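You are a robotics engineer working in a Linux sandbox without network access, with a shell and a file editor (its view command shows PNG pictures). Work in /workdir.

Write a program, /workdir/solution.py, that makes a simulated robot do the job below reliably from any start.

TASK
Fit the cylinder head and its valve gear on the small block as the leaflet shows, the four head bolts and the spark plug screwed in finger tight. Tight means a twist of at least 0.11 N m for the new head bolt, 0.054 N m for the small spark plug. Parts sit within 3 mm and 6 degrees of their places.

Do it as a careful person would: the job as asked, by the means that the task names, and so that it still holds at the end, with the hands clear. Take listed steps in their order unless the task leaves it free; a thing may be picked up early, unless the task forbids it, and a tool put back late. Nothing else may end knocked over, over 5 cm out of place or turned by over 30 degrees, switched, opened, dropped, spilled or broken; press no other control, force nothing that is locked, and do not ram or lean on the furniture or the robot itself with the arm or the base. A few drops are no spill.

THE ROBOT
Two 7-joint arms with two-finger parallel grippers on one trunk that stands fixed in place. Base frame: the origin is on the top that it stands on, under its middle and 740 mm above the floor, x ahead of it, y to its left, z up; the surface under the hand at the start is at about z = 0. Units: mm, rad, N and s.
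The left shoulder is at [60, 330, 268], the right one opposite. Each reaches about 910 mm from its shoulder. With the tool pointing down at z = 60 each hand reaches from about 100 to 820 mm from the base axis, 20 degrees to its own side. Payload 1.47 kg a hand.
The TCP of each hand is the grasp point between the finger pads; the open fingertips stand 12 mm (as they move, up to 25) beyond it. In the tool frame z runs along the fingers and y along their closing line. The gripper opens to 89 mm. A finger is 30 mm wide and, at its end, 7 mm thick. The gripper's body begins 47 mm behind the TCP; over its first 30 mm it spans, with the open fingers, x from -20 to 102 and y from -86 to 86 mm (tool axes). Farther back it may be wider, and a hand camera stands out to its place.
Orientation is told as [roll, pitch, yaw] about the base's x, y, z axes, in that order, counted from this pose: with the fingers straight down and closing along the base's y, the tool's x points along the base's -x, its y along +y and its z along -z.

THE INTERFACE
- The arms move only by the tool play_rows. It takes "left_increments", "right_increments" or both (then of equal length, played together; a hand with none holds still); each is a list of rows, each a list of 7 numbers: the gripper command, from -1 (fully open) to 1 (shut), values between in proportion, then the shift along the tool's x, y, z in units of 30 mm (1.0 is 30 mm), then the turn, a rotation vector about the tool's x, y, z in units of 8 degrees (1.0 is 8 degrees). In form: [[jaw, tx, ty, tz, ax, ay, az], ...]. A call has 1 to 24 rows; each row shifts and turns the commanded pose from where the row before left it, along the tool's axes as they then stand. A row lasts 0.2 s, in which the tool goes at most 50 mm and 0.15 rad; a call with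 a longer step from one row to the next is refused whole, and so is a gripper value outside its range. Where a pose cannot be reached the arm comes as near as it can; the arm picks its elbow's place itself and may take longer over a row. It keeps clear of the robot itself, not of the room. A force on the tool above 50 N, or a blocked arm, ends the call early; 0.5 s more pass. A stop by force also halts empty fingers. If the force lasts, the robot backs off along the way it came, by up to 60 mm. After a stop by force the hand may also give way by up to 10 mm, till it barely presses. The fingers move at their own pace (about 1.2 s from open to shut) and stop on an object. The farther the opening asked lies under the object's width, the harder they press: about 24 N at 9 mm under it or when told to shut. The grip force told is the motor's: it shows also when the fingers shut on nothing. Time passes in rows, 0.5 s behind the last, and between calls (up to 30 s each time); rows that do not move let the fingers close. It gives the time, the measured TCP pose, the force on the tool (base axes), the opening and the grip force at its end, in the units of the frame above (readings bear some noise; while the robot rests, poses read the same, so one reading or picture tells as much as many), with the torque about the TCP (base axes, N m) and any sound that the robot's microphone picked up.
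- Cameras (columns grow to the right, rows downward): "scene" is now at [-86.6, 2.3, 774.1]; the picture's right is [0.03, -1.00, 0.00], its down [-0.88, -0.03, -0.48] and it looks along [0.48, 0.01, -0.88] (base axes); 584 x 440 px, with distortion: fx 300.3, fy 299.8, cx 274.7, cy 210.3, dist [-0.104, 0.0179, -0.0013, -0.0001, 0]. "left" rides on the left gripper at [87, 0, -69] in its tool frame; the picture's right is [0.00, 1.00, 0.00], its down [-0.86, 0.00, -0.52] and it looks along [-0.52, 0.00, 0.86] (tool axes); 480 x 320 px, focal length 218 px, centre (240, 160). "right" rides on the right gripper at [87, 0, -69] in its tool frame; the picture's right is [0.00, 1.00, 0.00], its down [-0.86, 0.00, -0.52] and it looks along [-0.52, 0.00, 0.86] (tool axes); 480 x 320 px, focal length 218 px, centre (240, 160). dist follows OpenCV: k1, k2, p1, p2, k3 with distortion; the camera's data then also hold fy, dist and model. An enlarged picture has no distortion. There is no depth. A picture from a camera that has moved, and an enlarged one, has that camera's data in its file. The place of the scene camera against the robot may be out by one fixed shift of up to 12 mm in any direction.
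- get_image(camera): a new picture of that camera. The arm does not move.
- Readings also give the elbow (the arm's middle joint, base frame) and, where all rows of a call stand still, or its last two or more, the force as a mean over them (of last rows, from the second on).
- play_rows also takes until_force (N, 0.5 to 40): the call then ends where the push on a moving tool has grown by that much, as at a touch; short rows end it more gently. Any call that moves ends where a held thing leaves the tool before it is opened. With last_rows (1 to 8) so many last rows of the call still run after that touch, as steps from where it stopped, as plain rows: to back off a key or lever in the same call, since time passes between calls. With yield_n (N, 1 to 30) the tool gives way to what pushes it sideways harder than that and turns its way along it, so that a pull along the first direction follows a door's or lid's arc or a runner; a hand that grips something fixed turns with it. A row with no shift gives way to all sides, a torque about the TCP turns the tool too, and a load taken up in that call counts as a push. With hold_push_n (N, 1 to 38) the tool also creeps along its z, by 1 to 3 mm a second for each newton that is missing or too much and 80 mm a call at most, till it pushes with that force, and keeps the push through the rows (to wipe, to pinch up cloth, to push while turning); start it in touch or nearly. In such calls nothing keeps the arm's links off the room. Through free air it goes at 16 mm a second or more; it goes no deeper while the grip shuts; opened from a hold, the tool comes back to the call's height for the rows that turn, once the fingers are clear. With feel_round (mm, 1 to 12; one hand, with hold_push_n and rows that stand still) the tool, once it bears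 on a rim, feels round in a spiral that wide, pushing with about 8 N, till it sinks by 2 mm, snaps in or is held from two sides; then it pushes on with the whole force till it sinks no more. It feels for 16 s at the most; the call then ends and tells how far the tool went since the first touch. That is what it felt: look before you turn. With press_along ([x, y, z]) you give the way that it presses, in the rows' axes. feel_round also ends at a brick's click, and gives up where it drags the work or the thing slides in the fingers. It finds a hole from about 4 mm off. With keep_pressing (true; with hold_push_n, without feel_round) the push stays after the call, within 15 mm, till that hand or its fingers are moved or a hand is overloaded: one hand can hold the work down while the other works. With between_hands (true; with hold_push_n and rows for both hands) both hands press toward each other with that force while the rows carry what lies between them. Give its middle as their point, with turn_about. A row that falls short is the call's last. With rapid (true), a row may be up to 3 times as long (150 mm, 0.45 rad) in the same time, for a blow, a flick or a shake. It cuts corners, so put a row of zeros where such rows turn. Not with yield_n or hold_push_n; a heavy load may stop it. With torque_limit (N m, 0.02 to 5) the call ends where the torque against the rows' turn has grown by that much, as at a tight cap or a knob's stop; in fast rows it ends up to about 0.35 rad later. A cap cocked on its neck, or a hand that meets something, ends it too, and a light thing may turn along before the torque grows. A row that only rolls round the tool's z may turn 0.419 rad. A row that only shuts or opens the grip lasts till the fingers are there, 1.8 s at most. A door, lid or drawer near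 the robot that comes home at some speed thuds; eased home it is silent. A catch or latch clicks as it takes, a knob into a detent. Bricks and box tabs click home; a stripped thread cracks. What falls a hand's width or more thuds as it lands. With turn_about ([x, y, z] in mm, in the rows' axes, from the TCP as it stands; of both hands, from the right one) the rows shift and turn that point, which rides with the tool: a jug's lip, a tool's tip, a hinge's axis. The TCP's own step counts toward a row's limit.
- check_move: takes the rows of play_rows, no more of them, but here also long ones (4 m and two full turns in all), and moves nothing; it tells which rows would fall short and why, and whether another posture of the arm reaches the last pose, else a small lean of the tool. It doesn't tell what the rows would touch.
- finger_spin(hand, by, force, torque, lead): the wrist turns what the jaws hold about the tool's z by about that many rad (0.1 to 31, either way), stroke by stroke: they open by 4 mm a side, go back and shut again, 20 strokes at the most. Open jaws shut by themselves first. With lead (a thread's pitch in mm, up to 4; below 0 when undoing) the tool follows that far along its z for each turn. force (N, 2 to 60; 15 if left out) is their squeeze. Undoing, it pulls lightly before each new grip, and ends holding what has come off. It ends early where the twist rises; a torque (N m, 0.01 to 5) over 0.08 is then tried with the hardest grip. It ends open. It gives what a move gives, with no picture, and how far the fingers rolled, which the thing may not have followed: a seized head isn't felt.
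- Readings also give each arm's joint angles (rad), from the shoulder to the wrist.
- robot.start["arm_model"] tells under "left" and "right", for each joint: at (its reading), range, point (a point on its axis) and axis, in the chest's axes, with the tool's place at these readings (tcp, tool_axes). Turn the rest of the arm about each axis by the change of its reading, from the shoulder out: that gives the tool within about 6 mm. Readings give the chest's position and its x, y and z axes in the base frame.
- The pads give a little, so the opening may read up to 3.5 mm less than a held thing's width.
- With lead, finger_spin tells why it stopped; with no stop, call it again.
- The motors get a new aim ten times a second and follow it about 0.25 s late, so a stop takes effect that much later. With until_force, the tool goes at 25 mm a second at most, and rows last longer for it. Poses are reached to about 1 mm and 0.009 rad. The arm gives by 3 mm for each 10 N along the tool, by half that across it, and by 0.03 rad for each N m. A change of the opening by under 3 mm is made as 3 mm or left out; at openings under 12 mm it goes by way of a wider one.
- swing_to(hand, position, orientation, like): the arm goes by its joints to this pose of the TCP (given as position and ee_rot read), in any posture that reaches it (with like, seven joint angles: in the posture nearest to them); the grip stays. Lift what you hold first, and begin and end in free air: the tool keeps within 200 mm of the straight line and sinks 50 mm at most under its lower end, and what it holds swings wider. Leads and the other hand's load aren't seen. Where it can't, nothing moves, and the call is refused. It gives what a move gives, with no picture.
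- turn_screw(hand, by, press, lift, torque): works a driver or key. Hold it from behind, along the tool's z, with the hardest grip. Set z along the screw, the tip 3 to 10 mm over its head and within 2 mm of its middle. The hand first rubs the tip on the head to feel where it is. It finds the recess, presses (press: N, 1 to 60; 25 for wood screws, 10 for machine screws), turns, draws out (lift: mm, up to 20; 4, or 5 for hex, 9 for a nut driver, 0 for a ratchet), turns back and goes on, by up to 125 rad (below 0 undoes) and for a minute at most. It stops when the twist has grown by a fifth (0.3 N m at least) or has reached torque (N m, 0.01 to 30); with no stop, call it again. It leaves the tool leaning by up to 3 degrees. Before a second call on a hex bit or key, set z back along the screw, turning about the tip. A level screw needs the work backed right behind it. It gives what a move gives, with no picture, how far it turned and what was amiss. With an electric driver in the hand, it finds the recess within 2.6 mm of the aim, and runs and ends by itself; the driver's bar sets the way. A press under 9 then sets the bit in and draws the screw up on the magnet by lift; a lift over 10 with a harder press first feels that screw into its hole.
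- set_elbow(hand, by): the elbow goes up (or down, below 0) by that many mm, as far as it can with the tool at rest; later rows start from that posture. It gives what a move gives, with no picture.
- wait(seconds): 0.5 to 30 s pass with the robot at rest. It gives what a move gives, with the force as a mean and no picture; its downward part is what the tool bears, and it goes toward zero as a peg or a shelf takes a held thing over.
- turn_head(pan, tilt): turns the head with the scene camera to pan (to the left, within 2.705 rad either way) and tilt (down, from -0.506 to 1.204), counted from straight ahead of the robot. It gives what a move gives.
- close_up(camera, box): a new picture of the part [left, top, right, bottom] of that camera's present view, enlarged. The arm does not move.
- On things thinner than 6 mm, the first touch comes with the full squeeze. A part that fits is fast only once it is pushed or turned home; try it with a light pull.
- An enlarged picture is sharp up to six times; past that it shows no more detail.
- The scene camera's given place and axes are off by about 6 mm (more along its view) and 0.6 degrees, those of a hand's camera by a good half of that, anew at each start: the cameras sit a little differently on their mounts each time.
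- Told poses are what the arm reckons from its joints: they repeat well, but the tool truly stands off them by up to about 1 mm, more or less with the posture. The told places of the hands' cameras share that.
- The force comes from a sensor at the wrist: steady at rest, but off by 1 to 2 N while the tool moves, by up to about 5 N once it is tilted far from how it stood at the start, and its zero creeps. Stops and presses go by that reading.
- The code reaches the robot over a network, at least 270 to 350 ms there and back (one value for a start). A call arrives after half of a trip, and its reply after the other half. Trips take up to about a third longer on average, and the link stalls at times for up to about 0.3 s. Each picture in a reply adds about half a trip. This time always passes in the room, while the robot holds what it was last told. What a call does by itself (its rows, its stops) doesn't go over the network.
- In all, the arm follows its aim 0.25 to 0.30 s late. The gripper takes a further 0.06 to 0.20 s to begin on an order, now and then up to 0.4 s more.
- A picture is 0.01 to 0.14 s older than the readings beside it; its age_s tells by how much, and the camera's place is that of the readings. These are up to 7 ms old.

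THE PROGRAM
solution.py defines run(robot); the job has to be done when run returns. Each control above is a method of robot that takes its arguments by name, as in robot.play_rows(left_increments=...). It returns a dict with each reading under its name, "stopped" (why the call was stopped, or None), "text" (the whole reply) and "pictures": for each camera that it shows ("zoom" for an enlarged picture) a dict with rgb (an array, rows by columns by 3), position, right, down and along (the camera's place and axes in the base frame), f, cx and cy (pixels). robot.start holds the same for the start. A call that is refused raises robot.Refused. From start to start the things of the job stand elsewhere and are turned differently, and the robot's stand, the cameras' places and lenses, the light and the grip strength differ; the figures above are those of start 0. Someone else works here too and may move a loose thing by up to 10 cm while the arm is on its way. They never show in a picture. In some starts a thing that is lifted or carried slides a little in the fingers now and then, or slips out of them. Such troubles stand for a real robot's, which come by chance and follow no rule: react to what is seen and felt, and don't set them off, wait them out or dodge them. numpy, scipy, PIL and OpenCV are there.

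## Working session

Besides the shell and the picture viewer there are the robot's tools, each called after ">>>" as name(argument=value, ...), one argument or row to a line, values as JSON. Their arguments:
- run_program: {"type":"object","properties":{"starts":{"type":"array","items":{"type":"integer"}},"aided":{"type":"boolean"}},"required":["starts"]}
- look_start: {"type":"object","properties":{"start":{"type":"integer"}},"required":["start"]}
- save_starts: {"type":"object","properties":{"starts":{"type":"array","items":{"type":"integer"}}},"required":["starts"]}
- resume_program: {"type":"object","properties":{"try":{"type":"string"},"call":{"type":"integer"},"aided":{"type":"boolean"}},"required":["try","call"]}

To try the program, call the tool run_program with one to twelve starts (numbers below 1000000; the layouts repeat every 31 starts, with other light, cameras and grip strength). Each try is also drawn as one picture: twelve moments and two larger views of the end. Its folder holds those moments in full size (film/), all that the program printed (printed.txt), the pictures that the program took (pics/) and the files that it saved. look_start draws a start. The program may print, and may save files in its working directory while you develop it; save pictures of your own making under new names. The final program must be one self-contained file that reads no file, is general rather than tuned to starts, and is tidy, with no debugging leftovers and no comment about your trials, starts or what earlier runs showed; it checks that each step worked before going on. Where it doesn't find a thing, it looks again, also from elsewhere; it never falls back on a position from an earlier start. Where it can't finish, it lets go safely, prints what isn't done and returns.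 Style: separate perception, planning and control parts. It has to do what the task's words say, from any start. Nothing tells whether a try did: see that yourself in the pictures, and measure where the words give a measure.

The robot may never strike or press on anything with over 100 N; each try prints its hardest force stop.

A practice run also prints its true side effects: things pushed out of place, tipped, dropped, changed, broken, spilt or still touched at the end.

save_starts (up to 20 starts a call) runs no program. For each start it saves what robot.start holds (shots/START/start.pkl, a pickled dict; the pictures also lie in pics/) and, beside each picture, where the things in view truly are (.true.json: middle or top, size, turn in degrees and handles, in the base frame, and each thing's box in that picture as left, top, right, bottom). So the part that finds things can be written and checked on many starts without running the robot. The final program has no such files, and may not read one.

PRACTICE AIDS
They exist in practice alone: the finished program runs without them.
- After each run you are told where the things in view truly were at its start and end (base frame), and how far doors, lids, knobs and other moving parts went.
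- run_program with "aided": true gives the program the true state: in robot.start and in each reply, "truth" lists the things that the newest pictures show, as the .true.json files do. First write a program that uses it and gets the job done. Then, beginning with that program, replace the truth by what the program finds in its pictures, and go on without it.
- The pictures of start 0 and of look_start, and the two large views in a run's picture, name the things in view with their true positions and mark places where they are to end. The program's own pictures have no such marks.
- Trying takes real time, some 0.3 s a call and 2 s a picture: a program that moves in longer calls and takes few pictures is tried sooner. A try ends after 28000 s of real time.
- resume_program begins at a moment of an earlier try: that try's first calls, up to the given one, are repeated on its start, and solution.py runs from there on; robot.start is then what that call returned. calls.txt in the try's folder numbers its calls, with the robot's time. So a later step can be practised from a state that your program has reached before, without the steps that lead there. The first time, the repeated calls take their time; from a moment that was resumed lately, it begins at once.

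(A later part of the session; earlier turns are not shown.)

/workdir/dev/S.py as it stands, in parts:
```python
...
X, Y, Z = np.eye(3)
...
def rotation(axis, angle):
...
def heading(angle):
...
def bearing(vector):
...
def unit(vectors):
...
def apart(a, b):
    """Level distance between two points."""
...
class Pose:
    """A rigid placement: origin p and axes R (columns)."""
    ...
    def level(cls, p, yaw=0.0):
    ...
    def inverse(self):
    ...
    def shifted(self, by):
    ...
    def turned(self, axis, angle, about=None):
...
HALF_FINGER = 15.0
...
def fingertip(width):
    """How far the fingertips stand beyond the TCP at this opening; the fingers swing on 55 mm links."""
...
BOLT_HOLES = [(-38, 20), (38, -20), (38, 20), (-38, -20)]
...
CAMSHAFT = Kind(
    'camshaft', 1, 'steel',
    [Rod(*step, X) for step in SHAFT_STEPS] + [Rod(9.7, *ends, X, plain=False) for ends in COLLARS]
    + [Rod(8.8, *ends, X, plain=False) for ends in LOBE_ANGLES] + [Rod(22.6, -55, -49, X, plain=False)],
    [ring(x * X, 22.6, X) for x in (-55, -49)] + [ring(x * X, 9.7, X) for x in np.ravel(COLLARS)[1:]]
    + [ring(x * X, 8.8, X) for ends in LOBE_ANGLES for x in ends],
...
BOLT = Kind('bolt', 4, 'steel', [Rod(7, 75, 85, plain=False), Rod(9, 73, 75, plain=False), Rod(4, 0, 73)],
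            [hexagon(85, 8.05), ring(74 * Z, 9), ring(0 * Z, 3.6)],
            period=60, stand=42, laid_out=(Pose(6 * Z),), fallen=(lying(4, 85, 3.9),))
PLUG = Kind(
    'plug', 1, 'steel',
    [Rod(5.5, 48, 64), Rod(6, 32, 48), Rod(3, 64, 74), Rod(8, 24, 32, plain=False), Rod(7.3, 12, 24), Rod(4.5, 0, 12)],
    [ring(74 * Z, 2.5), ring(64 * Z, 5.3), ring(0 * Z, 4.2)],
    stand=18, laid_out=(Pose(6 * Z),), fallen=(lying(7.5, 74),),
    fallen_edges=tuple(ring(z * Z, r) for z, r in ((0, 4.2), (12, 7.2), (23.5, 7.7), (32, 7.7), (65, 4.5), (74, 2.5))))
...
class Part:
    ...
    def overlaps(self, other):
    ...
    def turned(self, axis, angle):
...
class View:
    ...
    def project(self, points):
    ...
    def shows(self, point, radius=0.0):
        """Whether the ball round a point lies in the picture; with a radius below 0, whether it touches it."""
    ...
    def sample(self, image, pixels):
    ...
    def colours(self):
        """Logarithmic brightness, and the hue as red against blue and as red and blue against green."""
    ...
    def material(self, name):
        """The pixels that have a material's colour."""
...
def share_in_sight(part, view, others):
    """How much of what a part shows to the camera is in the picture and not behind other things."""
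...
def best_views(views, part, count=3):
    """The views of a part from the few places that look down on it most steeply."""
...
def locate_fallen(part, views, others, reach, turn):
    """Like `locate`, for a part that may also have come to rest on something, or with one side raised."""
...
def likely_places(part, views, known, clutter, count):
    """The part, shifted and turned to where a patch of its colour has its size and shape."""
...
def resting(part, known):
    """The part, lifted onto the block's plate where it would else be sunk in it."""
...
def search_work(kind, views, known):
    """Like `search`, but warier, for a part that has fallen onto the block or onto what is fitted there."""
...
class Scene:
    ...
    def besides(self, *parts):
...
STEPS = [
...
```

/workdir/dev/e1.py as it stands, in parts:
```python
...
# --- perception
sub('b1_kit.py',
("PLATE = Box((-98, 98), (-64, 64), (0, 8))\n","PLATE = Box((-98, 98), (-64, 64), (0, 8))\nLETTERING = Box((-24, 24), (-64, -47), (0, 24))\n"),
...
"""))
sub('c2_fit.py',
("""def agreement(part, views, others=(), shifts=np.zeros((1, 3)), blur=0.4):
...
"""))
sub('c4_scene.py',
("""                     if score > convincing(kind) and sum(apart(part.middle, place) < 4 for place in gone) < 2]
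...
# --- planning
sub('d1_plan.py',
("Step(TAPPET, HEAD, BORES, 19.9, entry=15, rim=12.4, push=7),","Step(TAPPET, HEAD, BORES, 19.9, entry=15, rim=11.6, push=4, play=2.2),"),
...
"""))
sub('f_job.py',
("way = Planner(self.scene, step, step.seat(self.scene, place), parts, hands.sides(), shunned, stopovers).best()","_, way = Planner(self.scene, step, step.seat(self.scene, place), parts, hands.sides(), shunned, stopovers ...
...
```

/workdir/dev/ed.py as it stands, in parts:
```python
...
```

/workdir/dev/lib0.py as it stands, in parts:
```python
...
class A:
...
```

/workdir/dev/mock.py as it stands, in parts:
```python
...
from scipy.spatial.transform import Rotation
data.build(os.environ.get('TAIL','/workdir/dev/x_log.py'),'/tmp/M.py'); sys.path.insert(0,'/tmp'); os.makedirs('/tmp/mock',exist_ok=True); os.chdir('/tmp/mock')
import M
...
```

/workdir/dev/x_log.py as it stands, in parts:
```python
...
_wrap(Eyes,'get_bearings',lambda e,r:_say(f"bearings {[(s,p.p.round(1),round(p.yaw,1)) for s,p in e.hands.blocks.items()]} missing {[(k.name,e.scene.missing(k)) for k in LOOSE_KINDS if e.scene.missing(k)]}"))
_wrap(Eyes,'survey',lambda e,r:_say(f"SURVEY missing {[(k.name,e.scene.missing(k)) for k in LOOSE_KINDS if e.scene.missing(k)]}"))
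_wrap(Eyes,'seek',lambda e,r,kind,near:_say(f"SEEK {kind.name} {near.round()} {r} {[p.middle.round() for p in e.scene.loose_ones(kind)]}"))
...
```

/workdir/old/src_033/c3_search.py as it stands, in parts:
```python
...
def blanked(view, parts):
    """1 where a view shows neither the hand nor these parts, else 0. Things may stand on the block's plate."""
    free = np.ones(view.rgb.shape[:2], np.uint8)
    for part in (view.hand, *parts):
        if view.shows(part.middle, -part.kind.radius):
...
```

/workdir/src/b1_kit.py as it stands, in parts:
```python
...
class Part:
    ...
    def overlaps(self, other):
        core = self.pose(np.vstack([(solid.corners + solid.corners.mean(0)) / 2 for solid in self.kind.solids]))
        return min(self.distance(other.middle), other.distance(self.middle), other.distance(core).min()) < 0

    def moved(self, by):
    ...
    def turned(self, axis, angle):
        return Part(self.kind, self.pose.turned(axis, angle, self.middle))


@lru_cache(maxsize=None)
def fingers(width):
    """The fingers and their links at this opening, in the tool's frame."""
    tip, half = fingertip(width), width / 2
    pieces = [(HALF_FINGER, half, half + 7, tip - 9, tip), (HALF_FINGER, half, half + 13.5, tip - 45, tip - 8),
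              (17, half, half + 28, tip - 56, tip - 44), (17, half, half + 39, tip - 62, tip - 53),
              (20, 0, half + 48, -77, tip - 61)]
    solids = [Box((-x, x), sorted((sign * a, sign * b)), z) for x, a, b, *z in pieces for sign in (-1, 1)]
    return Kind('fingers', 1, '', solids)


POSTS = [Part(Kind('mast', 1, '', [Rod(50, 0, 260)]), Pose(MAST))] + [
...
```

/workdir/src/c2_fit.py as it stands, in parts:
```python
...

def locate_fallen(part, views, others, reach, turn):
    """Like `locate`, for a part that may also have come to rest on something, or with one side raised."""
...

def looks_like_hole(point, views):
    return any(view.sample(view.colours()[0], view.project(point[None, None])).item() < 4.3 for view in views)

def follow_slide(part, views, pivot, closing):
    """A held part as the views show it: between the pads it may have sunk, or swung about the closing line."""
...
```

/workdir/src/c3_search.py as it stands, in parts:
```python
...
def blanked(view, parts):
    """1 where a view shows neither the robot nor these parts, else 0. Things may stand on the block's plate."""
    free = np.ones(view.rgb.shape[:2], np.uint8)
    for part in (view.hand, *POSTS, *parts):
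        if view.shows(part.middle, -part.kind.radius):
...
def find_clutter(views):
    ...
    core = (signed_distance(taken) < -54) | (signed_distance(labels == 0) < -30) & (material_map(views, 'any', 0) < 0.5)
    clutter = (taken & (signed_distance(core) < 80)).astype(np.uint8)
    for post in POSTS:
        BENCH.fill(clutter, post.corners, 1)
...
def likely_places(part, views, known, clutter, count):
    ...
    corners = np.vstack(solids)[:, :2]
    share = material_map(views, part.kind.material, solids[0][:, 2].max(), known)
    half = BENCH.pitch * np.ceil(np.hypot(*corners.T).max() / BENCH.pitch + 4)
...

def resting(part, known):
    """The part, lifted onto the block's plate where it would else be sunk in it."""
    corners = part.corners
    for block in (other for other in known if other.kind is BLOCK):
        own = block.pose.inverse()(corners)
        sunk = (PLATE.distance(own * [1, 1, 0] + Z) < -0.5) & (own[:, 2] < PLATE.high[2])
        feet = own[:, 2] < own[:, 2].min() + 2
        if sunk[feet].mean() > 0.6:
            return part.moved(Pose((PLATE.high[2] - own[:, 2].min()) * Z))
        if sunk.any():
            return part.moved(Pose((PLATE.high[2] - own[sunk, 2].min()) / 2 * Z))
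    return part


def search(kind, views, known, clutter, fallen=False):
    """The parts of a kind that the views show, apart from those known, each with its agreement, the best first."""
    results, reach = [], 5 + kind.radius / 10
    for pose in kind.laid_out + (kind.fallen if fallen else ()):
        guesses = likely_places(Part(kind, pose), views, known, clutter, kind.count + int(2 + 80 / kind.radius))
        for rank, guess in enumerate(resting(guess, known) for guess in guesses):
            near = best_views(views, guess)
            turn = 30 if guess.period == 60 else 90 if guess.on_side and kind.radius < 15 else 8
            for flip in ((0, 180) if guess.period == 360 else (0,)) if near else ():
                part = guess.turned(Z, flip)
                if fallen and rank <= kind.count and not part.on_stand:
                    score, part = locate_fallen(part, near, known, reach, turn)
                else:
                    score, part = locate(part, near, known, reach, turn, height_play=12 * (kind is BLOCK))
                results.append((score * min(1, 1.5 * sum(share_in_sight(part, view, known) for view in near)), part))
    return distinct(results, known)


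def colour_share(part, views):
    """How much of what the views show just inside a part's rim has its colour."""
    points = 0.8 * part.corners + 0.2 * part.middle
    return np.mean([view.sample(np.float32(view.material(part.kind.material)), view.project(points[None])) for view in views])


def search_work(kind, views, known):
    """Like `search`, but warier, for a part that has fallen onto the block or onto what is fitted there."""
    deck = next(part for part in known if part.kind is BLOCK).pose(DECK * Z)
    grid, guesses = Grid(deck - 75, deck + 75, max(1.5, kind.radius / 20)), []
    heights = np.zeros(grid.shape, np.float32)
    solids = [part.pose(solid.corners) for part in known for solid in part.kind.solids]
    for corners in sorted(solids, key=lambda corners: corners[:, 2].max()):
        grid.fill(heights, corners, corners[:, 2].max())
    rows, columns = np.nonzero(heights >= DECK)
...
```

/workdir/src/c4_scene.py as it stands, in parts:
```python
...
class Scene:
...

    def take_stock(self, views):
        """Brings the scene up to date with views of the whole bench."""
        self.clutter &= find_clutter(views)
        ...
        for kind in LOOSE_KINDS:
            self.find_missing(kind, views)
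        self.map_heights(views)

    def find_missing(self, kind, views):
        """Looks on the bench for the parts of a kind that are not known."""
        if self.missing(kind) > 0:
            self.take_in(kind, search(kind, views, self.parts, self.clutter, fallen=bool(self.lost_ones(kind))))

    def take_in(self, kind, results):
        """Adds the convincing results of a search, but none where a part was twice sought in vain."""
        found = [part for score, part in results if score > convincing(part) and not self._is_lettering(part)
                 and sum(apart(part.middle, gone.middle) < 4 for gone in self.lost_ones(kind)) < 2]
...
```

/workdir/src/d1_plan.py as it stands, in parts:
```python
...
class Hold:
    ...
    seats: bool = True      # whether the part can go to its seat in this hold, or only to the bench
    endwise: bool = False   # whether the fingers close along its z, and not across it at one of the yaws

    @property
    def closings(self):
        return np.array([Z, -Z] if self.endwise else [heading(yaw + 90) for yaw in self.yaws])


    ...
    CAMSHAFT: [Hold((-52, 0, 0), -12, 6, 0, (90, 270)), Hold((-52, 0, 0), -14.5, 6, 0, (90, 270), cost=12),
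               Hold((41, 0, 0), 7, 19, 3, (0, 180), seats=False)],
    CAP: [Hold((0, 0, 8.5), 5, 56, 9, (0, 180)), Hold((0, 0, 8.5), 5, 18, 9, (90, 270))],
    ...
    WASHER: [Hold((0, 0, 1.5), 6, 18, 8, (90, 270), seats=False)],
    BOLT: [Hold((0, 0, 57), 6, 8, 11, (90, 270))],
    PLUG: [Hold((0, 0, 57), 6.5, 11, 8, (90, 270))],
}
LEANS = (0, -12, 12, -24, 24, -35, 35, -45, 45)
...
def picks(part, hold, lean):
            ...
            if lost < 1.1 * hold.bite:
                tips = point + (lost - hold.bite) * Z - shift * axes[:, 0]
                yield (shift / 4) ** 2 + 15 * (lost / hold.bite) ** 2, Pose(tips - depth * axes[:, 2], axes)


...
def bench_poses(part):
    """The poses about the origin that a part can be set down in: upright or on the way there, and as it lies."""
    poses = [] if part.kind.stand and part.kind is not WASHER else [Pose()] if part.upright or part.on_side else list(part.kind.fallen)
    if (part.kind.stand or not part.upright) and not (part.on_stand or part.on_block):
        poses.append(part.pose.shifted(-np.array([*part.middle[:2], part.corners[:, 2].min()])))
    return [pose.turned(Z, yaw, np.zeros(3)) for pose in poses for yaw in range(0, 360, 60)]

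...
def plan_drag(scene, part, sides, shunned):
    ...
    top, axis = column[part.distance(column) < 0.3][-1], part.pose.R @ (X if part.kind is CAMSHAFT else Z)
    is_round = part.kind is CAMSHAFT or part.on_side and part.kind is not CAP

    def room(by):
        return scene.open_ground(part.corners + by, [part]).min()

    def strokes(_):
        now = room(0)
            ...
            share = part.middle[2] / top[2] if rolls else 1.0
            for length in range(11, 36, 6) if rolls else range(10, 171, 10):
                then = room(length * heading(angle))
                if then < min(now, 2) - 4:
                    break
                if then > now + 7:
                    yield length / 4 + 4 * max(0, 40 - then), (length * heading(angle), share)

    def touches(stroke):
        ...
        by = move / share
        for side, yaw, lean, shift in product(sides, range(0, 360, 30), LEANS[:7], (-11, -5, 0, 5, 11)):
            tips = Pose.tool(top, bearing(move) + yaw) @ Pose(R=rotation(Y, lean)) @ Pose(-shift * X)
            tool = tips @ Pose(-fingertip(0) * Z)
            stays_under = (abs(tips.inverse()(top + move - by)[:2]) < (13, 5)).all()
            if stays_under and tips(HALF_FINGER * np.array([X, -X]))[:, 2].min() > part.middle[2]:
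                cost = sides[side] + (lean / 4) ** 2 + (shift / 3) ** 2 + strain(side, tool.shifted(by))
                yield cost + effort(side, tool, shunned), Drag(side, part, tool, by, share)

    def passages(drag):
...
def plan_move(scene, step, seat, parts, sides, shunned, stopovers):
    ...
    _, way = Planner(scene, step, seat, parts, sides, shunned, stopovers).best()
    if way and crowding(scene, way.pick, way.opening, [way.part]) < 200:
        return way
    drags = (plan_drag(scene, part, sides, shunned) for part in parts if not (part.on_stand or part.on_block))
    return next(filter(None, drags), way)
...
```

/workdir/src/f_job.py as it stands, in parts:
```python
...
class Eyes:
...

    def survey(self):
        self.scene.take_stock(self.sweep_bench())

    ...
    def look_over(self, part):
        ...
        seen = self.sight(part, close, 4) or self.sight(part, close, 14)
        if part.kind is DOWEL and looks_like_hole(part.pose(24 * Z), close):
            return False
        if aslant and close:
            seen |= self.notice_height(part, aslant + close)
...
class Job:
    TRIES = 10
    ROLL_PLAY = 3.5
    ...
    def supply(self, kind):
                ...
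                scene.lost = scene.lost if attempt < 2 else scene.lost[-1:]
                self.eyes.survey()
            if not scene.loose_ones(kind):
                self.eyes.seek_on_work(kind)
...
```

```bash
cd /workdir/dev; cat > t63.py <<'EOF'
from t55 import *
from t43 import sheet
sc,V=scene_at('034_start78',388); sc.lost=[Part(PLUG,Pose())]
ims=[]
for ns in surveys(V)[:2]:
    vs=[vw(V[k]) for k in ns]
    g=resting(likely_places(Part(PLUG,PLUG.fallen[0]),vs,sc.parts,sc.clutter,6)[0],sc.parts); near=best_views(vs,g); print(g.middle,len(near))
    for flip in (0,180):
        s,p=locate_fallen(g.turned(Z,flip),near,sc.parts,9,8); print(round(s,2),p.middle,p.pose.R[:,2],[round(share_in_sight(p,v,sc.parts),2) for v in near],[o.kind.name for o in sc.parts if p.overlaps(o)])
        ims+=[overlay(v,p,sc.parts,size=300) for v in near if v.shows(p.middle,20)][:2]
sheet(ims)
EOF
python3 t63.py
```

```text
[ 360.  -136.    10.5] 3
0.34 [ 359.2  -138.47   10.5 ] [0.43 0.9  0.  ] [np.float64(0.96), np.float64(0.92), np.float64(0.89)] ['block']
0.12 [ 360.07 -136.02   10.5 ] [-0.34 -0.94  0.  ] [np.float64(0.97), np.float64(0.9), np.float64(0.88)] ['block']
[ 360.  -138.    10.5] 3
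0.34 [ 360.61 -138.22   10.45] [0.45 0.88 0.13] [np.float64(0.81), np.float64(0.93), np.float64(0.91)] ['block']
0.19 [ 361.35 -135.68   10.5 ] [-0.39 -0.92  0.  ] [np.float64(0.71), np.float64(0.86), np.float64(0.83)] ['block']
```

View /workdir/pics/m.png

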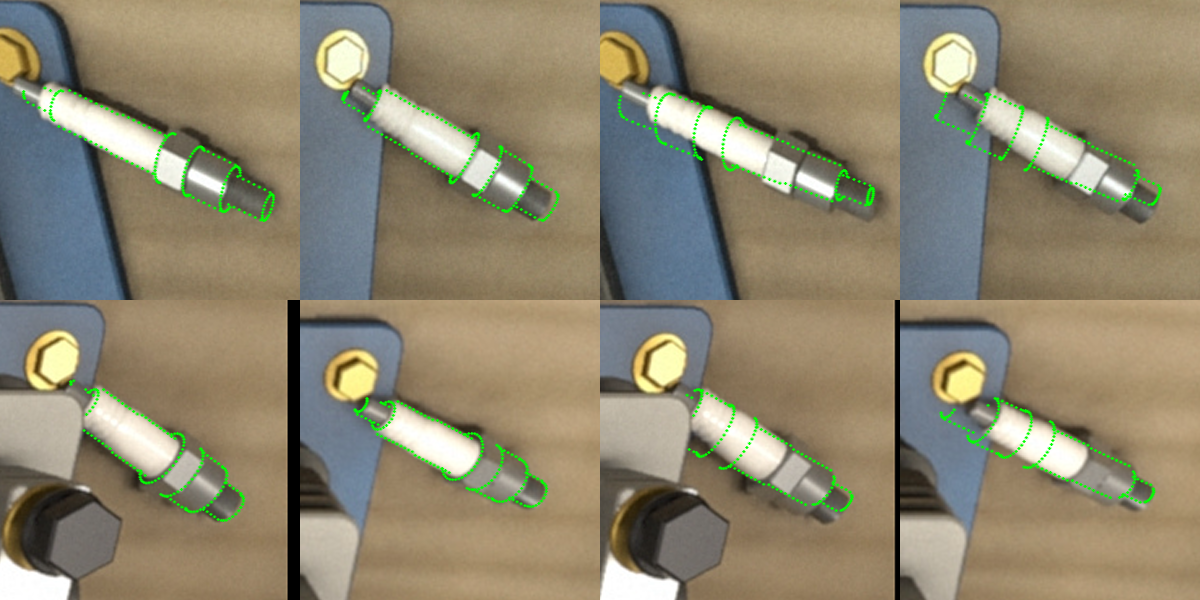

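```bash
cd /workdir; awk '/FORCED washer/{f=1} /FORCED bolt/{f=0} f' runs/034_start73/log.txt | grep -v "check_move\|confirmed\|gripped\|lifted\|entry" | cut -c1-230 | head -40; grep -h "NOT SEEN" runs/034*/log.txt runs/033*/log.txt; grep -A12 "gasket slipped" runs/034_start75/log.txt | grep -E "way|SETBACK|studied|examined" | cut -c1-150 | head -14
```

```text
 539   841  869 FORCED washer at [ 400. -156.  153.] tilt0
 539   841  869 SETBACK the washer slipped out of the fingers
 552   852  922 SEEK washer [ 400. -156.  153.] True [array([ 425., -282.,   16.]), array([ 425., -323.,   16.]), array([ 425., -365.,   16.]), array([ 424., -216.,    2.])]
 552   852  922    truth #183 [((425, -282, 16), 0), ((425, -324, 16), 0), ((425, -366, 16), 0), ((424, -217, 2), 0)] believed [(array([ 425., -282.,   16.]), np.float64(1.0)), (array([ 425., -323.,   16.]), np.float64(1.0)), (arr
 556   872  937   examined #184 washer [ 424.8 -280.7   15.8] true[ 0.2 -1.3  0.2] t0
 558   872  941 way washer right lean0 hold2 tw37 open30 g[ 0.  0. 24.] crowd10 seat tilt0
 577   902  966   lowered left=-0.3 aside[0.6 0.1]
 583   907  984   placed #190 washer off[-0.3 -0.2  0. ] roll0.0 true[ 0.4 -0.7 -0.5] t0 ok
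 588   921  999   examined #191 washer [ 424.9 -323.5   15.8] true[ 0.1 -0.5  0.2] t0
 590   921 1002 way washer right lean0 hold2 tw-136 open30 g[ 0.  0. 24.] crowd8 seat tilt0
 606   948 1017    play_rows r ['hold_push_n'] at[ 316. -157.  171.] STOP=stopped in row 3 (right hand): the held thing left the tool; the commanded pose is now the measured one | 
 606   948 1017 SETBACK the washer slipped out of the fingers
 628   976 1062 WORK #206 [((355, -81, 143), 0), ((30, -104, 8), 90), ((425, -365, 16), 0), ((424, -217, 2), 0)] believed [(array([ 425., -365.,   16.]), np.float64(1.0)), (array([ 424., -216.,    2.]), np.float64(1.0))]
 628   976 1062 SEEK washer [ 316. -157.  148.] False [array([ 425., -365.,   16.]), array([ 424., -216.,    2.])]
 628   976 1062    truth #206 [((355, -81, 143), 0), ((30, -104, 8), 90), ((425, -365, 16), 0), ((424, -217, 2), 0)] believed [(array([ 425., -365.,   16.]), np.float64(1.0)), (array([ 424., -216.,    2.]), np.float64(1.0))]
 632   986 1067   placed #208 washer off[-1.6  0.4  0. ] roll0.0 true? ok
 637   999 1077   examined #209 washer [ 424.5 -365.2   15.8] true[0.5 0.2 0.2] t0
 639   999 1080 way washer right lean0 hold2 tw-129 open30 g[ 4. -4. 24.] crowd7 seat tilt0
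 652  1023 1098   lowered left=-0.3 aside[0.3 0.4]
 658  1028 1112   placed #215 washer off[-0.   0.3  0. ] roll0.0 true[-0.   0.3 -0.5] t0 ok
 668  1045 1130   studied #218 True [ 424.3 -216.1    1.5] tilt0 true[-0.3 -0.9  0.5] t0
 668  1045 1130   examined #218 washer [ 424.3 -216.1    1.5] true[-0.3 -0.9  0.5] t0
 670  1045 1140 way washer right lean0 hold0 tw-32 open30 g[10. -3. 24.] crowd63 seat tilt0
 685  1076 1164   lowered left=-0.5 aside[0.8 0.6]
 691  1081 1189   placed #224 washer off[0.5 0.9 0. ] roll0.0 true[-0.1  1.  -0.5] t0 ok
 695  1087 1193   examined #225 bolt [ 491.7 -426.3   48.5] true?
 697  1087 1193 way bolt right lean0 hold0 tw3 open26 g[  0.   0. 102.] crowd0 seat tilt0
 704  1100 1199    play_rows r [] at[ 492. -426.  161.] STOP=stopped in row 5 (right hand): the held thing left the tool; the commanded pose is now the measured one | 
 706  1103 1200 SETBACK the bolt slipped out of the fingers
 719  1113 1272 SEEK bolt [ 492. -426.  167.] True [array([ 494., -330.,   48.]), array([ 495., -283.,   48.]), array([ 493., -379.,   48.]), array([ 492., -427.,   48.])]
 719  1113 1272    truth #236 [((495, -283, 49), 0), ((494, -331, 49), 0)] believed [(array([ 494., -330.,   48.]), np.float64(1.0)), (array([ 495., -283.,   48.]), np.float64(1.0)), (array([ 493., -379.,   48.]), np.float64(1.0))
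 723  1135 1278   examined #237 bolt [ 494.8 -282.3   48.5] true[ 0.2 -0.7  0.5] t0
 725  1135 1279 way bolt right lean0 hold0 tw-11 open26 g[  0.   0. 102.] crowd0 seat tilt0
 742  1172 1311   lowered left=-0.6 aside[ 0.2 -0.3]
 748  1177 1322   placed #243 bolt off[ 1.1 -0.1  0. ] roll0.0 true[ 0.1 -0.7 -0.5] t0 ok
 752  1184 1325   examined #244 bolt [ 491.7 -426.9   48.5] true?
 754  1184 1326 way bolt right lean0 hold0 tw5 open26 g[  0.   0. 102.] crowd0 seat tilt0
 527   849  921   NOT SEEN #192 camshaft
 545   941 1052   NOT SEEN #192 camshaft
 201   271  259 SETBACK the gasket slipped out of the fingers
 354   414  385   examined #177 gasket [414.1 222.8  13.1] true[-0.1  0.2 -0.1] t8
 356   414  386 way gasket left lean12 hold0 tw109 open35 g[  5. -32.  24.] crowd5 seat tilt12
 371   438  395 SETBACK the gasket slipped out of the fingers
 388   467  435   examined #189 gasket [407.3 211.2  15. ] true[ 0.7 -0.2  0. ] t0
 390   467  436 way gasket left lean0 hold1 tw-82 open30 g[ 0. 33. 22.] crowd14 seat tilt0
 400   484  442 SETBACK the fingers missed the gasket
 417   509  487   examined #199 gasket [412.7 207.9  13.2] true[ 0.3  0.1 -0.2] t8
 419   509  488 way gasket left lean0 hold0 tw-71 open35 g[ -0. -32.  22.] crowd1 seat tilt1
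 429   525  496 SETBACK the fingers missed the gasket
```

```bash
cd /workdir; cat > /tmp/e2.py <<'EOF'
import sys; sys.path.insert(0,'/workdir/dev')
from ed import *
sub('c3_search.py',
 ('''neither the robot nor these parts, else 0.''','''neither the hand nor these parts, else 0.'''),
 ("for part in (view.hand, *POSTS, *parts):","for part in (view.hand, *parts):"),
 ("solids[0][:, 2].max(), known)","solids[0][:, 2].max(), [*POSTS, *known])"),
 ('''    clutter = (taken & (signed_distance(core) < 80)).astype(np.uint8)
''','''    clutter = ndimage.binary_propagation(core & taken, mask=taken & (signed_distance(core) < 80)).astype(np.uint8)
'''))
between('c3_search.py','def resting(part, known):','def search(kind','')
sub('b1_kit.py',
 ("        return min(self.distance(other.middle), other.distance(self.middle), other.distance(core).min()) < 0\n",
  "        return min(self.distance(other.middle), other.distance(self.middle), np.quantile(other.distance(core), 0.2)) < 0\n"),
 ('''        return Part(self.kind, self.pose.turned(axis, angle, self.middle))
''','''        return Part(self.kind, self.pose.turned(axis, angle, self.middle))

    def unrolled(self):
        """A round part on its side looks alike however it is rolled; this is the roll that has its x axis level."""
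        R = self.pose.R
        return self.turned(R[:, 2], bearing([R[2, 1], -R[2, 0]])) if self.on_side and self.kind not in WIDE_KINDS else self

    def levelled(self):
        """The part as it would lie on the bare bench, in the nearest of the poses that it can rest in."""
        rests = self.kind.fallen + (() if self.kind.stand else self.kind.laid_out)
        up = max((sign * self.pose.R @ rest.R[2] for rest in rests for sign in (1, -1)), key=Z.dot, default=Z)
        part = self.turned(unit(np.cross(up, Z)), np.degrees(np.arccos(min(up[2], 1))))
        return part.moved(Pose(-part.corners[:, 2].min() * Z))
'''))
between('c2_fit.py','def locate_fallen(','def looks_like_hole','''def resting(part, known):
    """The part, lifted onto the block's plate where it would else be sunk in it."""
    corners = part.corners
    for block in (other for other in known if other.kind is BLOCK):
        own = block.pose.inverse()(corners)
        sunk = (PLATE.distance(own * [1, 1, 0] + Z) < -0.5) & (own[:, 2] < PLATE.high[2])
        feet = own[:, 2] < own[:, 2].min() + 2
        if sunk[feet].mean() > 0.6:
            return part.moved(Pose((PLATE.high[2] - own[:, 2].min()) * Z))
        if sunk.any():
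            return part.moved(Pose((PLATE.high[2] - own[sunk, 2].min()) / 2 * Z))
    return part


def locate_fallen(part, views, others, reach, turn):
    """Like `locate`, for a part that may also have come to rest on something, or with one side raised."""
    score, flat = locate(part if part.on_block else resting(part.levelled(), others), views, others, reach, turn)
    guesses, size = [flat, part], part.kind.radius
    for tipped in (flat.turned(heading(angle), 6 + 120 / size) for angle in range(0, 360, 45)):
        guesses.append(tipped.moved(Pose((flat.corners[:, 2].min() - tipped.corners[:, 2].min()) * Z)))
    aligned = sorted((align(guess, views, others, 8 + size / 6, (-5, 0, 5)) for guess in guesses), key=by_score)
    results = [(score, flat)]
    for _, guess in aligned[-3:]:
        better, askew = locate(guess, views, others, 3, 3, height_play=10, tip_play=5)
        heights = askew.unrolled().corners[:, 2]
        if better > score + 0.08 and heights.min() > -3 and np.abs(heights - flat.corners[:, 2]).max() > 3.5:
            results.append((better - 0.05, askew.unrolled()))
    return max(results, key=by_score)


''')
sub('c4_scene.py',
 ('''    def take_stock(self, views):
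        """Brings the scene up to date with views of the whole bench."""''','''    def take_stock(self, views, wanted=None):
        """Brings the scene up to date with views of the whole bench. For a wanted kind a poorer likeness will do."""'''),
 ("            self.find_missing(kind, views)\n","            self.find_missing(kind, views, 0.75 if kind is wanted else 1)\n"),
 ("def find_missing(self, kind, views):","def find_missing(self, kind, views, bar=1.0):"),
 ("fallen=bool(self.lost_ones(kind))))","fallen=bool(self.lost_ones(kind))), bar)"),
 ("def take_in(self, kind, results):","def take_in(self, kind, results, bar=1.0):"),
 ("if score > convincing(part) and not self._is","if score > bar * convincing(part) and not self._is"))
sub('f_job.py',
 ('''    def survey(self):
        self.scene.take_stock(self.sweep_bench())''','''    def survey(self, wanted=None):
        self.scene.take_stock(self.sweep_bench(), wanted)'''),
 ("                self.eyes.survey()\n","                self.eyes.survey(kind if attempt else None)\n"),
 ("TRIES = 10","TRIES = 16"),
 ('''        if part.kind is DOWEL and looks_like_hole(part.pose(24 * Z), close):
            return False
''','''        if close and is_bare_hole(part, close):
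            return False
'''))
between('c2_fit.py','def looks_like_hole','def follow_slide','''def colour_share(part, views):
    """How much of what the views show just inside a part's rim has its colour."""
    points = 0.8 * part.corners + 0.2 * part.middle
    return np.mean([view.sample(np.float32(view.material(part.kind.material)), view.project(points[None])) for view in views])


def is_bare_hole(part, views):
    """The rim of an empty seat can pass for the edge of its part; the colour tells them apart."""
    if part.kind is DOWEL:
        return any(view.sample(view.colours()[0], view.project(part.pose([[24 * Z]]))).item() < 4.3 for view in views)
    return part.kind.material != 'steel' and colour_share(part, views) < 0.1


''')
between('c3_search.py','def colour_share(','def search_work','')
sub('d1_plan.py',
 ('''    endwise: bool = False   # whether the fingers close along its z, and not across it at one of the yaws
''','''    endwise: bool = False   # whether the fingers close along its z, and not across it at one of the yaws
    rolls: tuple = (0,)     # by which the closing line may be turned about its x
'''),
 ("        return np.array([Z, -Z] if self.endwise else [heading(yaw + 90) for yaw in self.yaws])\n",
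  "        across = [rotation(X, roll) @ heading(yaw + 90) for yaw in self.yaws for roll in self.rolls]\n        return np.array([Z, -Z] if self.endwise else across)\n"),
 ('''               Hold((41, 0, 0), 7, 19, 3, (0, 180), seats=False)],''',
  '''               *(Hold((x, 0, 0), 7, 19, 1, (0, 180), seats=False, rolls=(0, -18, 18, -32, 32)) for x in (-32, 3, 41))],'''),
 ('''                tips = point + (lost - hold.bite) * Z - shift * axes[:, 0]
                yield (shift / 4) ** 2 + 15 * (lost / hold.bite) ** 2, Pose(tips - depth * axes[:, 2], axes)
''','''                tips = point + (hold.bite - lost) * down - shift * axes[:, 0]
                cost = (shift / 4) ** 2 + 15 * (lost / hold.bite) ** 2 + 60 * closing[2] ** 2
                yield cost, Pose(tips - depth * axes[:, 2], axes)
'''),
 ('''    poses = [] if part.kind.stand and part.kind is not WASHER else [Pose()] if part.upright or part.on_side else list(part.kind.fallen)
    if (part.kind.stand or not part.upright) and not (part.on_stand or part.on_block):
        poses.append(part.pose.shifted(-np.array([*part.middle[:2], part.corners[:, 2].min()])))
''','''    kind, level = part.kind, part.levelled()
    poses = [] if kind.stand and kind is not WASHER else [Pose()] if part.upright or part.on_side else list(kind.fallen)
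    if part.on_side or (kind.stand or not part.upright) and not (part.on_stand or part.on_block):
        poses.append(level.pose.shifted(-level.middle * [1, 1, 0]))
'''),
 ('''        for side, yaw, lean, shift in product(sides, range(0, 360, 30), LEANS[:7], (-11, -5, 0, 5, 11)):
            tips = Pose.tool(top, bearing(move) + yaw) @ Pose(R=rotation(Y, lean)) @ Pose(-shift * X)
            tool = tips @ Pose(-fingertip(0) * Z)
            stays_under = (abs(tips.inverse()(top + move - by)[:2]) < (13, 5)).all()
            if stays_under and tips(HALF_FINGER * np.array([X, -X]))[:, 2].min() > part.middle[2]:
                cost = sides[side] + (lean / 4) ** 2 + (shift / 3) ** 2 + strain(side, tool.shifted(by))
                yield cost + effort(side, tool, shunned), Drag(side, part, tool, by, share)
''','''        for yaw, stance in product(range(0, 360, 30), stances):
            tips = Pose.tool(top, bearing(move) + yaw) @ stance
            tool = tips @ Pose(-fingertip(0) * Z)
            stays_under = (abs(tips.inverse()(top + move - by)[:2]) < (13, 5)).all()
            if stays_under and tips(sole)[:, 2].min() > part.middle[2]:
                for side in sides:
                    cost = sides[side] + (tool.tilt / 4) ** 2 + stance.p @ stance.p / 9 + strain(side, tool.shifted(by))
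                    yield cost + effort(side, tool, shunned), Drag(side, part, tool, by, share)
'''),
 ('''part.on_side and part.kind is not CAP

''','''part.on_side and part.kind is not CAP
    sole = [(x, y, 0) for x in (-HALF_FINGER, HALF_FINGER) for y in (-6, 6)]
    stances = [Pose(R=rotation(Y, lean)) @ Pose(shift * X) for lean in LEANS[:5] for shift in (-11, -5, 0, 5, 11)]
    stances += [Pose(R=rotation(X, lean)) @ Pose(-3 * np.sign(lean) * Y) for lean in LEANS[1:7]]

'''),
 ('''    if way and crowding(scene, way.pick, way.opening, [way.part]) < 200:
        return way
''','''    if way:
        failures = sum(np.linalg.norm(tool.p - way.pick.p) < 25 for _, tool in shunned)
        if crowding(scene, way.pick, way.opening, [way.part]) < 200 / (1 + 2 * failures):
            return way
'''))
sub('/workdir/dev/x_log.py',("_wrap(Eyes,'survey',lambda e,r:","_wrap(Eyes,'survey',lambda e,r,wanted=None:"))
EOF
python3 /tmp/e2.py; cd dev; rm -f /tmp/sc_*.pkl; cat > t64.py <<'EOF'
from t55 import *
import collections
R=collections.defaultdict(list)
for run in sorted(os.listdir('/workdir/runs')):
    if run[:3] not in ('033','034'): continue
    V=views(run)
    for n,d in V.items():
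        if d['who'][1]=='look_over' and V.get(n-1,{}).get('who',[0,0,0])[1:3]==['look_at','look_over']:
            v=vw(d); ps=[p for p in v.parts if p.on_block and p.kind in (WASHER,SPRING,GASKET) and v.shows(p.middle,5)]
            p=min(ps,key=lambda p:np.linalg.norm(v.project(p.middle)-(240,160)),default=None)
            if p is not None and np.linalg.norm(v.project(p.middle)-(240,160))<25 and p is [q for q in v.parts if q.on_block][-1]: R[p.kind.name].append((round(float(colour_share(p,[v])),2),run[9:],n))
        if d['who'][1:3]==['look_at','look_over']:
            v=vw(d); p=[q for q in v.parts if q.on_block][-1]
            if p.kind is GASKET: R['gasket'].append((round(float(colour_share(p,[v])),2),run[9:],n))
for k,r in R.items(): print(k,len(r),sorted(r)[:7])
EOF
(python3 t64.py > /tmp/o0 2>&1 &); python3 t61.py | head -2; python3 t62.py 1;  cat /tmp/o0
```

```text
[52.73] [array([1.], dtype=float32), array([0.5], dtype=float32), array([1.], dtype=float32)]
[(0.83, array([ 214.51, -117.64,    8.25])), (0.8, array([ 165.  , -278.72,    8.25])), (0.35, array([210.98, 453.75,   8.25])), (0.35, array([234.82, 473.59,   8.25])), (0.35, array([142.94, 395.75,   8.25]))]
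388 44
[(array([ 360., -136.,    8.]), 70), (array([274.,  -4.,   8.]), 100), (array([382., -28.,   8.]), -90), (array([272.,  46.,   8.]), 80), (array([274., -86.,   8.]), -100), (array([380.,   0.,   8.]), -80)]
[(0.34, array([ 359.49, -138.53,   10.75]), array([0.45, 0.89, 0.  ])), (0.27, array([276.65,  -6.17,  12.  ]), array([ 0.03, -1.  ,  0.  ])), (0.11, array([ -1.32, -54.08,  43.  ]), array([0., 0., 1.]))]
432 44
[(array([ 360., -138.,    8.]), 60), (array([278., -12.,   8.]), -80), (array([386., -16.,   8.]), -90), (array([278., -40.,   8.]), 90), (array([280., -82.,   8.]), -100), (array([328.,  42.,   8.]), 0)]
[(0.39, array([ 360.6 , -138.2 ,   10.42]), array([0.45, 0.88, 0.13])), (0.34, array([278.02, -33.79,  16.  ]), array([-0.05,  1.  ,  0.  ])), (0.23, array([ 1.23, 55.14, 43.  ]), array([0., 0., 1.]))]
```

```bash
cd /workdir/dev; cat > t65.py <<'EOF'
from t50 import *
def chain(sc,step,part,n=0):
    for i in range(6):
        w=say(sc,step,part,n=n)
        if w is None: break
        if isinstance(w,Drag): part.pose=part.pose.shifted(w.by*w.share); part.pose=resting(part.levelled(),sc.parts).pose
        elif w.spot: part.pose=w.spot; n+=1
        else: break
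C=[('034_start53',266,CAMSHAFT),('034_start67',136,SPRING),('034_start70',158,SPRING),('034_start63',116,SPRING),('034_start63',525,BOLT),('034_start54',328,PLUG),('034_start73',414,BOLT),('034_start54',357,PLUG)]
if __name__=='__main__':
  for run,n,K in C[int(sys.argv[1])::2]:
    sc,V=scene_at(run,min(n,max(views(run))))
    if K is SPRING and run[-2:] in ('67','70'):
        n=min(n,max(V)); n0={'67':135,'70':157}[run[-2:]]; sc,V=scene_at(run,n0); sc.lost=[Part(K,Pose())]; sc.take_in(K,search_work(K,[vw(V[k]) for k in range(n0-2,n0+1)],sc.parts)); part=sc.loose_ones(K)[-1]
    else:
        vs=[vw(V[k]) for k in range(n-2,n+1)]; part=min(sc.loose_ones(K),key=lambda p:np.linalg.norm(vs[0].project(p.middle)-(240,160)))
        s,p=locate_fallen(part,vs,sc.besides(part),8,12); part.pose=p.pose; print('score',round(s,2))
    step=next(s for s in STEPS if s.kind is K); print(run,K.name,part.middle.round(),round(part.pose.tilt),flush=True)
    chain(sc,step,part)
EOF
cat /tmp/o0; (python3 t65.py 0 > /tmp/o1 2>&1 &); python3 t65.py 1; sleep 15; cat /tmp/o1; cat /tmp/o0
```

```text
034_start67 spring [275. 245. 108.] 90
  way left hold 0 lean 0 crowd 115 (array([194., -89.,   8.]), 90) 10s
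  way left hold 0 lean 45 crowd 12 (array([ 260., -160.,    0.]), 0) 12s
  way left hold 0 lean 0 crowd 0 None 1s
score 0.51
034_start63 spring [ 283. -179.    8.] 90
  way left hold 0 lean 0 crowd 12 (array([174.,  51.,   8.]), 90) 9s
  way left hold 0 lean 45 crowd 12 (array([220., 120.,   0.]), 0) 12s
  way left hold 0 lean 0 crowd 0 None 1s
score 0.51
034_start54 plug [ 375. -195.   16.] 90
  drag left [97. 53.  0.] 1.0 tilt 12 crowd 30 15s
  way left hold 0 lean 0 crowd 35 (array([ 159., -157.,    8.]), 90) 3s
  way left hold 0 lean 45 crowd 10 None 0s
score 0.41
034_start54 plug [159.  42.   8.] 90
  way left hold 0 lean 45 crowd 10 None 4s
score 0.42
034_start53 camshaft [147. 210.  21.] 28
  way left hold 3 lean 0 crowd 10 (array([460., 620.,  21.]), 28) 6s
  way left hold 0 lean -24 crowd 0 None 1s
034_start70 spring [334. -15. 121.] 90
  way left hold 1 lean 0 crowd 17 (array([184., -50.,   8.]), 90) 9s
  way left hold 0 lean 45 crowd 12 (array([180.,  80.,   0.]), 0) 10s
  way left hold 0 lean 0 crowd 0 None 1s
score 0.58
034_start63 bolt [ 436. -340.    7.] 86
  none 0s
score 0.62
034_start73 bolt [ 318. -197.   19.] 81
  drag right [-99. -15.   0.] 1.0 tilt 35 crowd 12 22s
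  way right hold 0 lean 0 crowd 9 (array([185.,  41.,   4.]), 86) 2s
  way left hold 0 lean 45 crowd 9 None 0s
```

```bash
cd /workdir; cat > /tmp/e3.py <<'EOF'
import sys; sys.path.insert(0,'/workdir/dev')
from ed import *
sub('d1_plan.py',
 ("    BOLT: [Hold((0, 0, 57), 6, 8, 11, (90, 270))],\n    PLUG: [Hold((0, 0, 57), 6.5, 11, 8, (90, 270))],\n",
  "    BOLT: [Hold((0, 0, 57), 6, 8, 11, (90, 270)), Hold((0, 0, 18), 4.3, 8, 11, (90, 270), cost=10, seats=False)],\n    PLUG: [Hold((0, 0, 57), 6, 11, 8, (90, 270)), Hold((0, 0, 20), 5, 15, 11, (90, 270), cost=10, seats=False)],\n"),
 ('''            for length in range(11, 36, 6) if rolls else range(10, 171, 10):
                then = room(length * heading(angle))
                if then < min(now, 2) - 4:
                    break
                if then > now + 7:
                    yield length / 4 + 4 * max(0, 40 - then), (length * heading(angle), share)
''','''            squeeze = 0
            for length in range(11, 36, 6) if rolls else range(10, 171, 10):
                then = room(length * heading(angle))
                squeeze = max(squeeze, min(now, 2) - 3 - then)
                if then > now + 7 and squeeze < 8:
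                    yield length / 4 + 4 * max(0, 40 - then) + 40 * squeeze, (length * heading(angle), share)
'''))
EOF
python3 /tmp/e3.py; cd dev; cat > t66.py <<'EOF'
from t65 import *
sc,V=scene_at('034_start63',525); part=[p for p in sc.loose_ones(BOLT) if p.on_side][0]; part.pose=part.levelled().pose
w=plan_drag(sc,part,{'left':0,'right':8},[]); print(w and w.by)
chain(sc,STEPS[8],part)
sc,V=scene_at('034_start59',369); part=sc.loose_ones(WASHER)[0]; print(part.middle); sh=[]
for i in range(4):
    w=plan_move(sc,STEPS[7],STEPS[7].seat(sc,BOLT_HOLES[3]),[part],{'left':0,'right':8},sh,0); print(type(w).__name__,getattr(w,'by',None),crowding(sc,w.pick,w.opening,[part])); sh.append((w.side,w.pick))
EOF
python3 t66.py; cat /tmp/o0
```

```text
[-38.87 -69.92   0.  ]
  way right hold 1 lean 0 crowd 20 (array([139., -17.,   4.]), 86) 1s
  way left hold 0 lean 45 crowd 9 None 0s
[473.66 -66.13   1.5 ]
Transfer None 53.94433139368139
Transfer None 55.185803398233574
Transfer None 55.185803398233574
Transfer None 57.05053954620699
```

```bash
cd /workdir; cat /tmp/o0 | tail -60; ps aux | grep python | head; wc -l src/*.py
```

```text
agent    10451  0.0  0.0   4320  2640 ?        S    08:59   0:00 grep python
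   105 src/a_geometry.py
    28 src/b0_robot.py
   302 src/b1_kit.py
   123 src/c1_view.py
   228 src/c2_fit.py
   144 src/c3_search.py
   155 src/c4_scene.py
   385 src/d1_plan.py
   111 src/d2_routes.py
   389 src/e_control.py
   430 src/f_job.py
  2400 total
```

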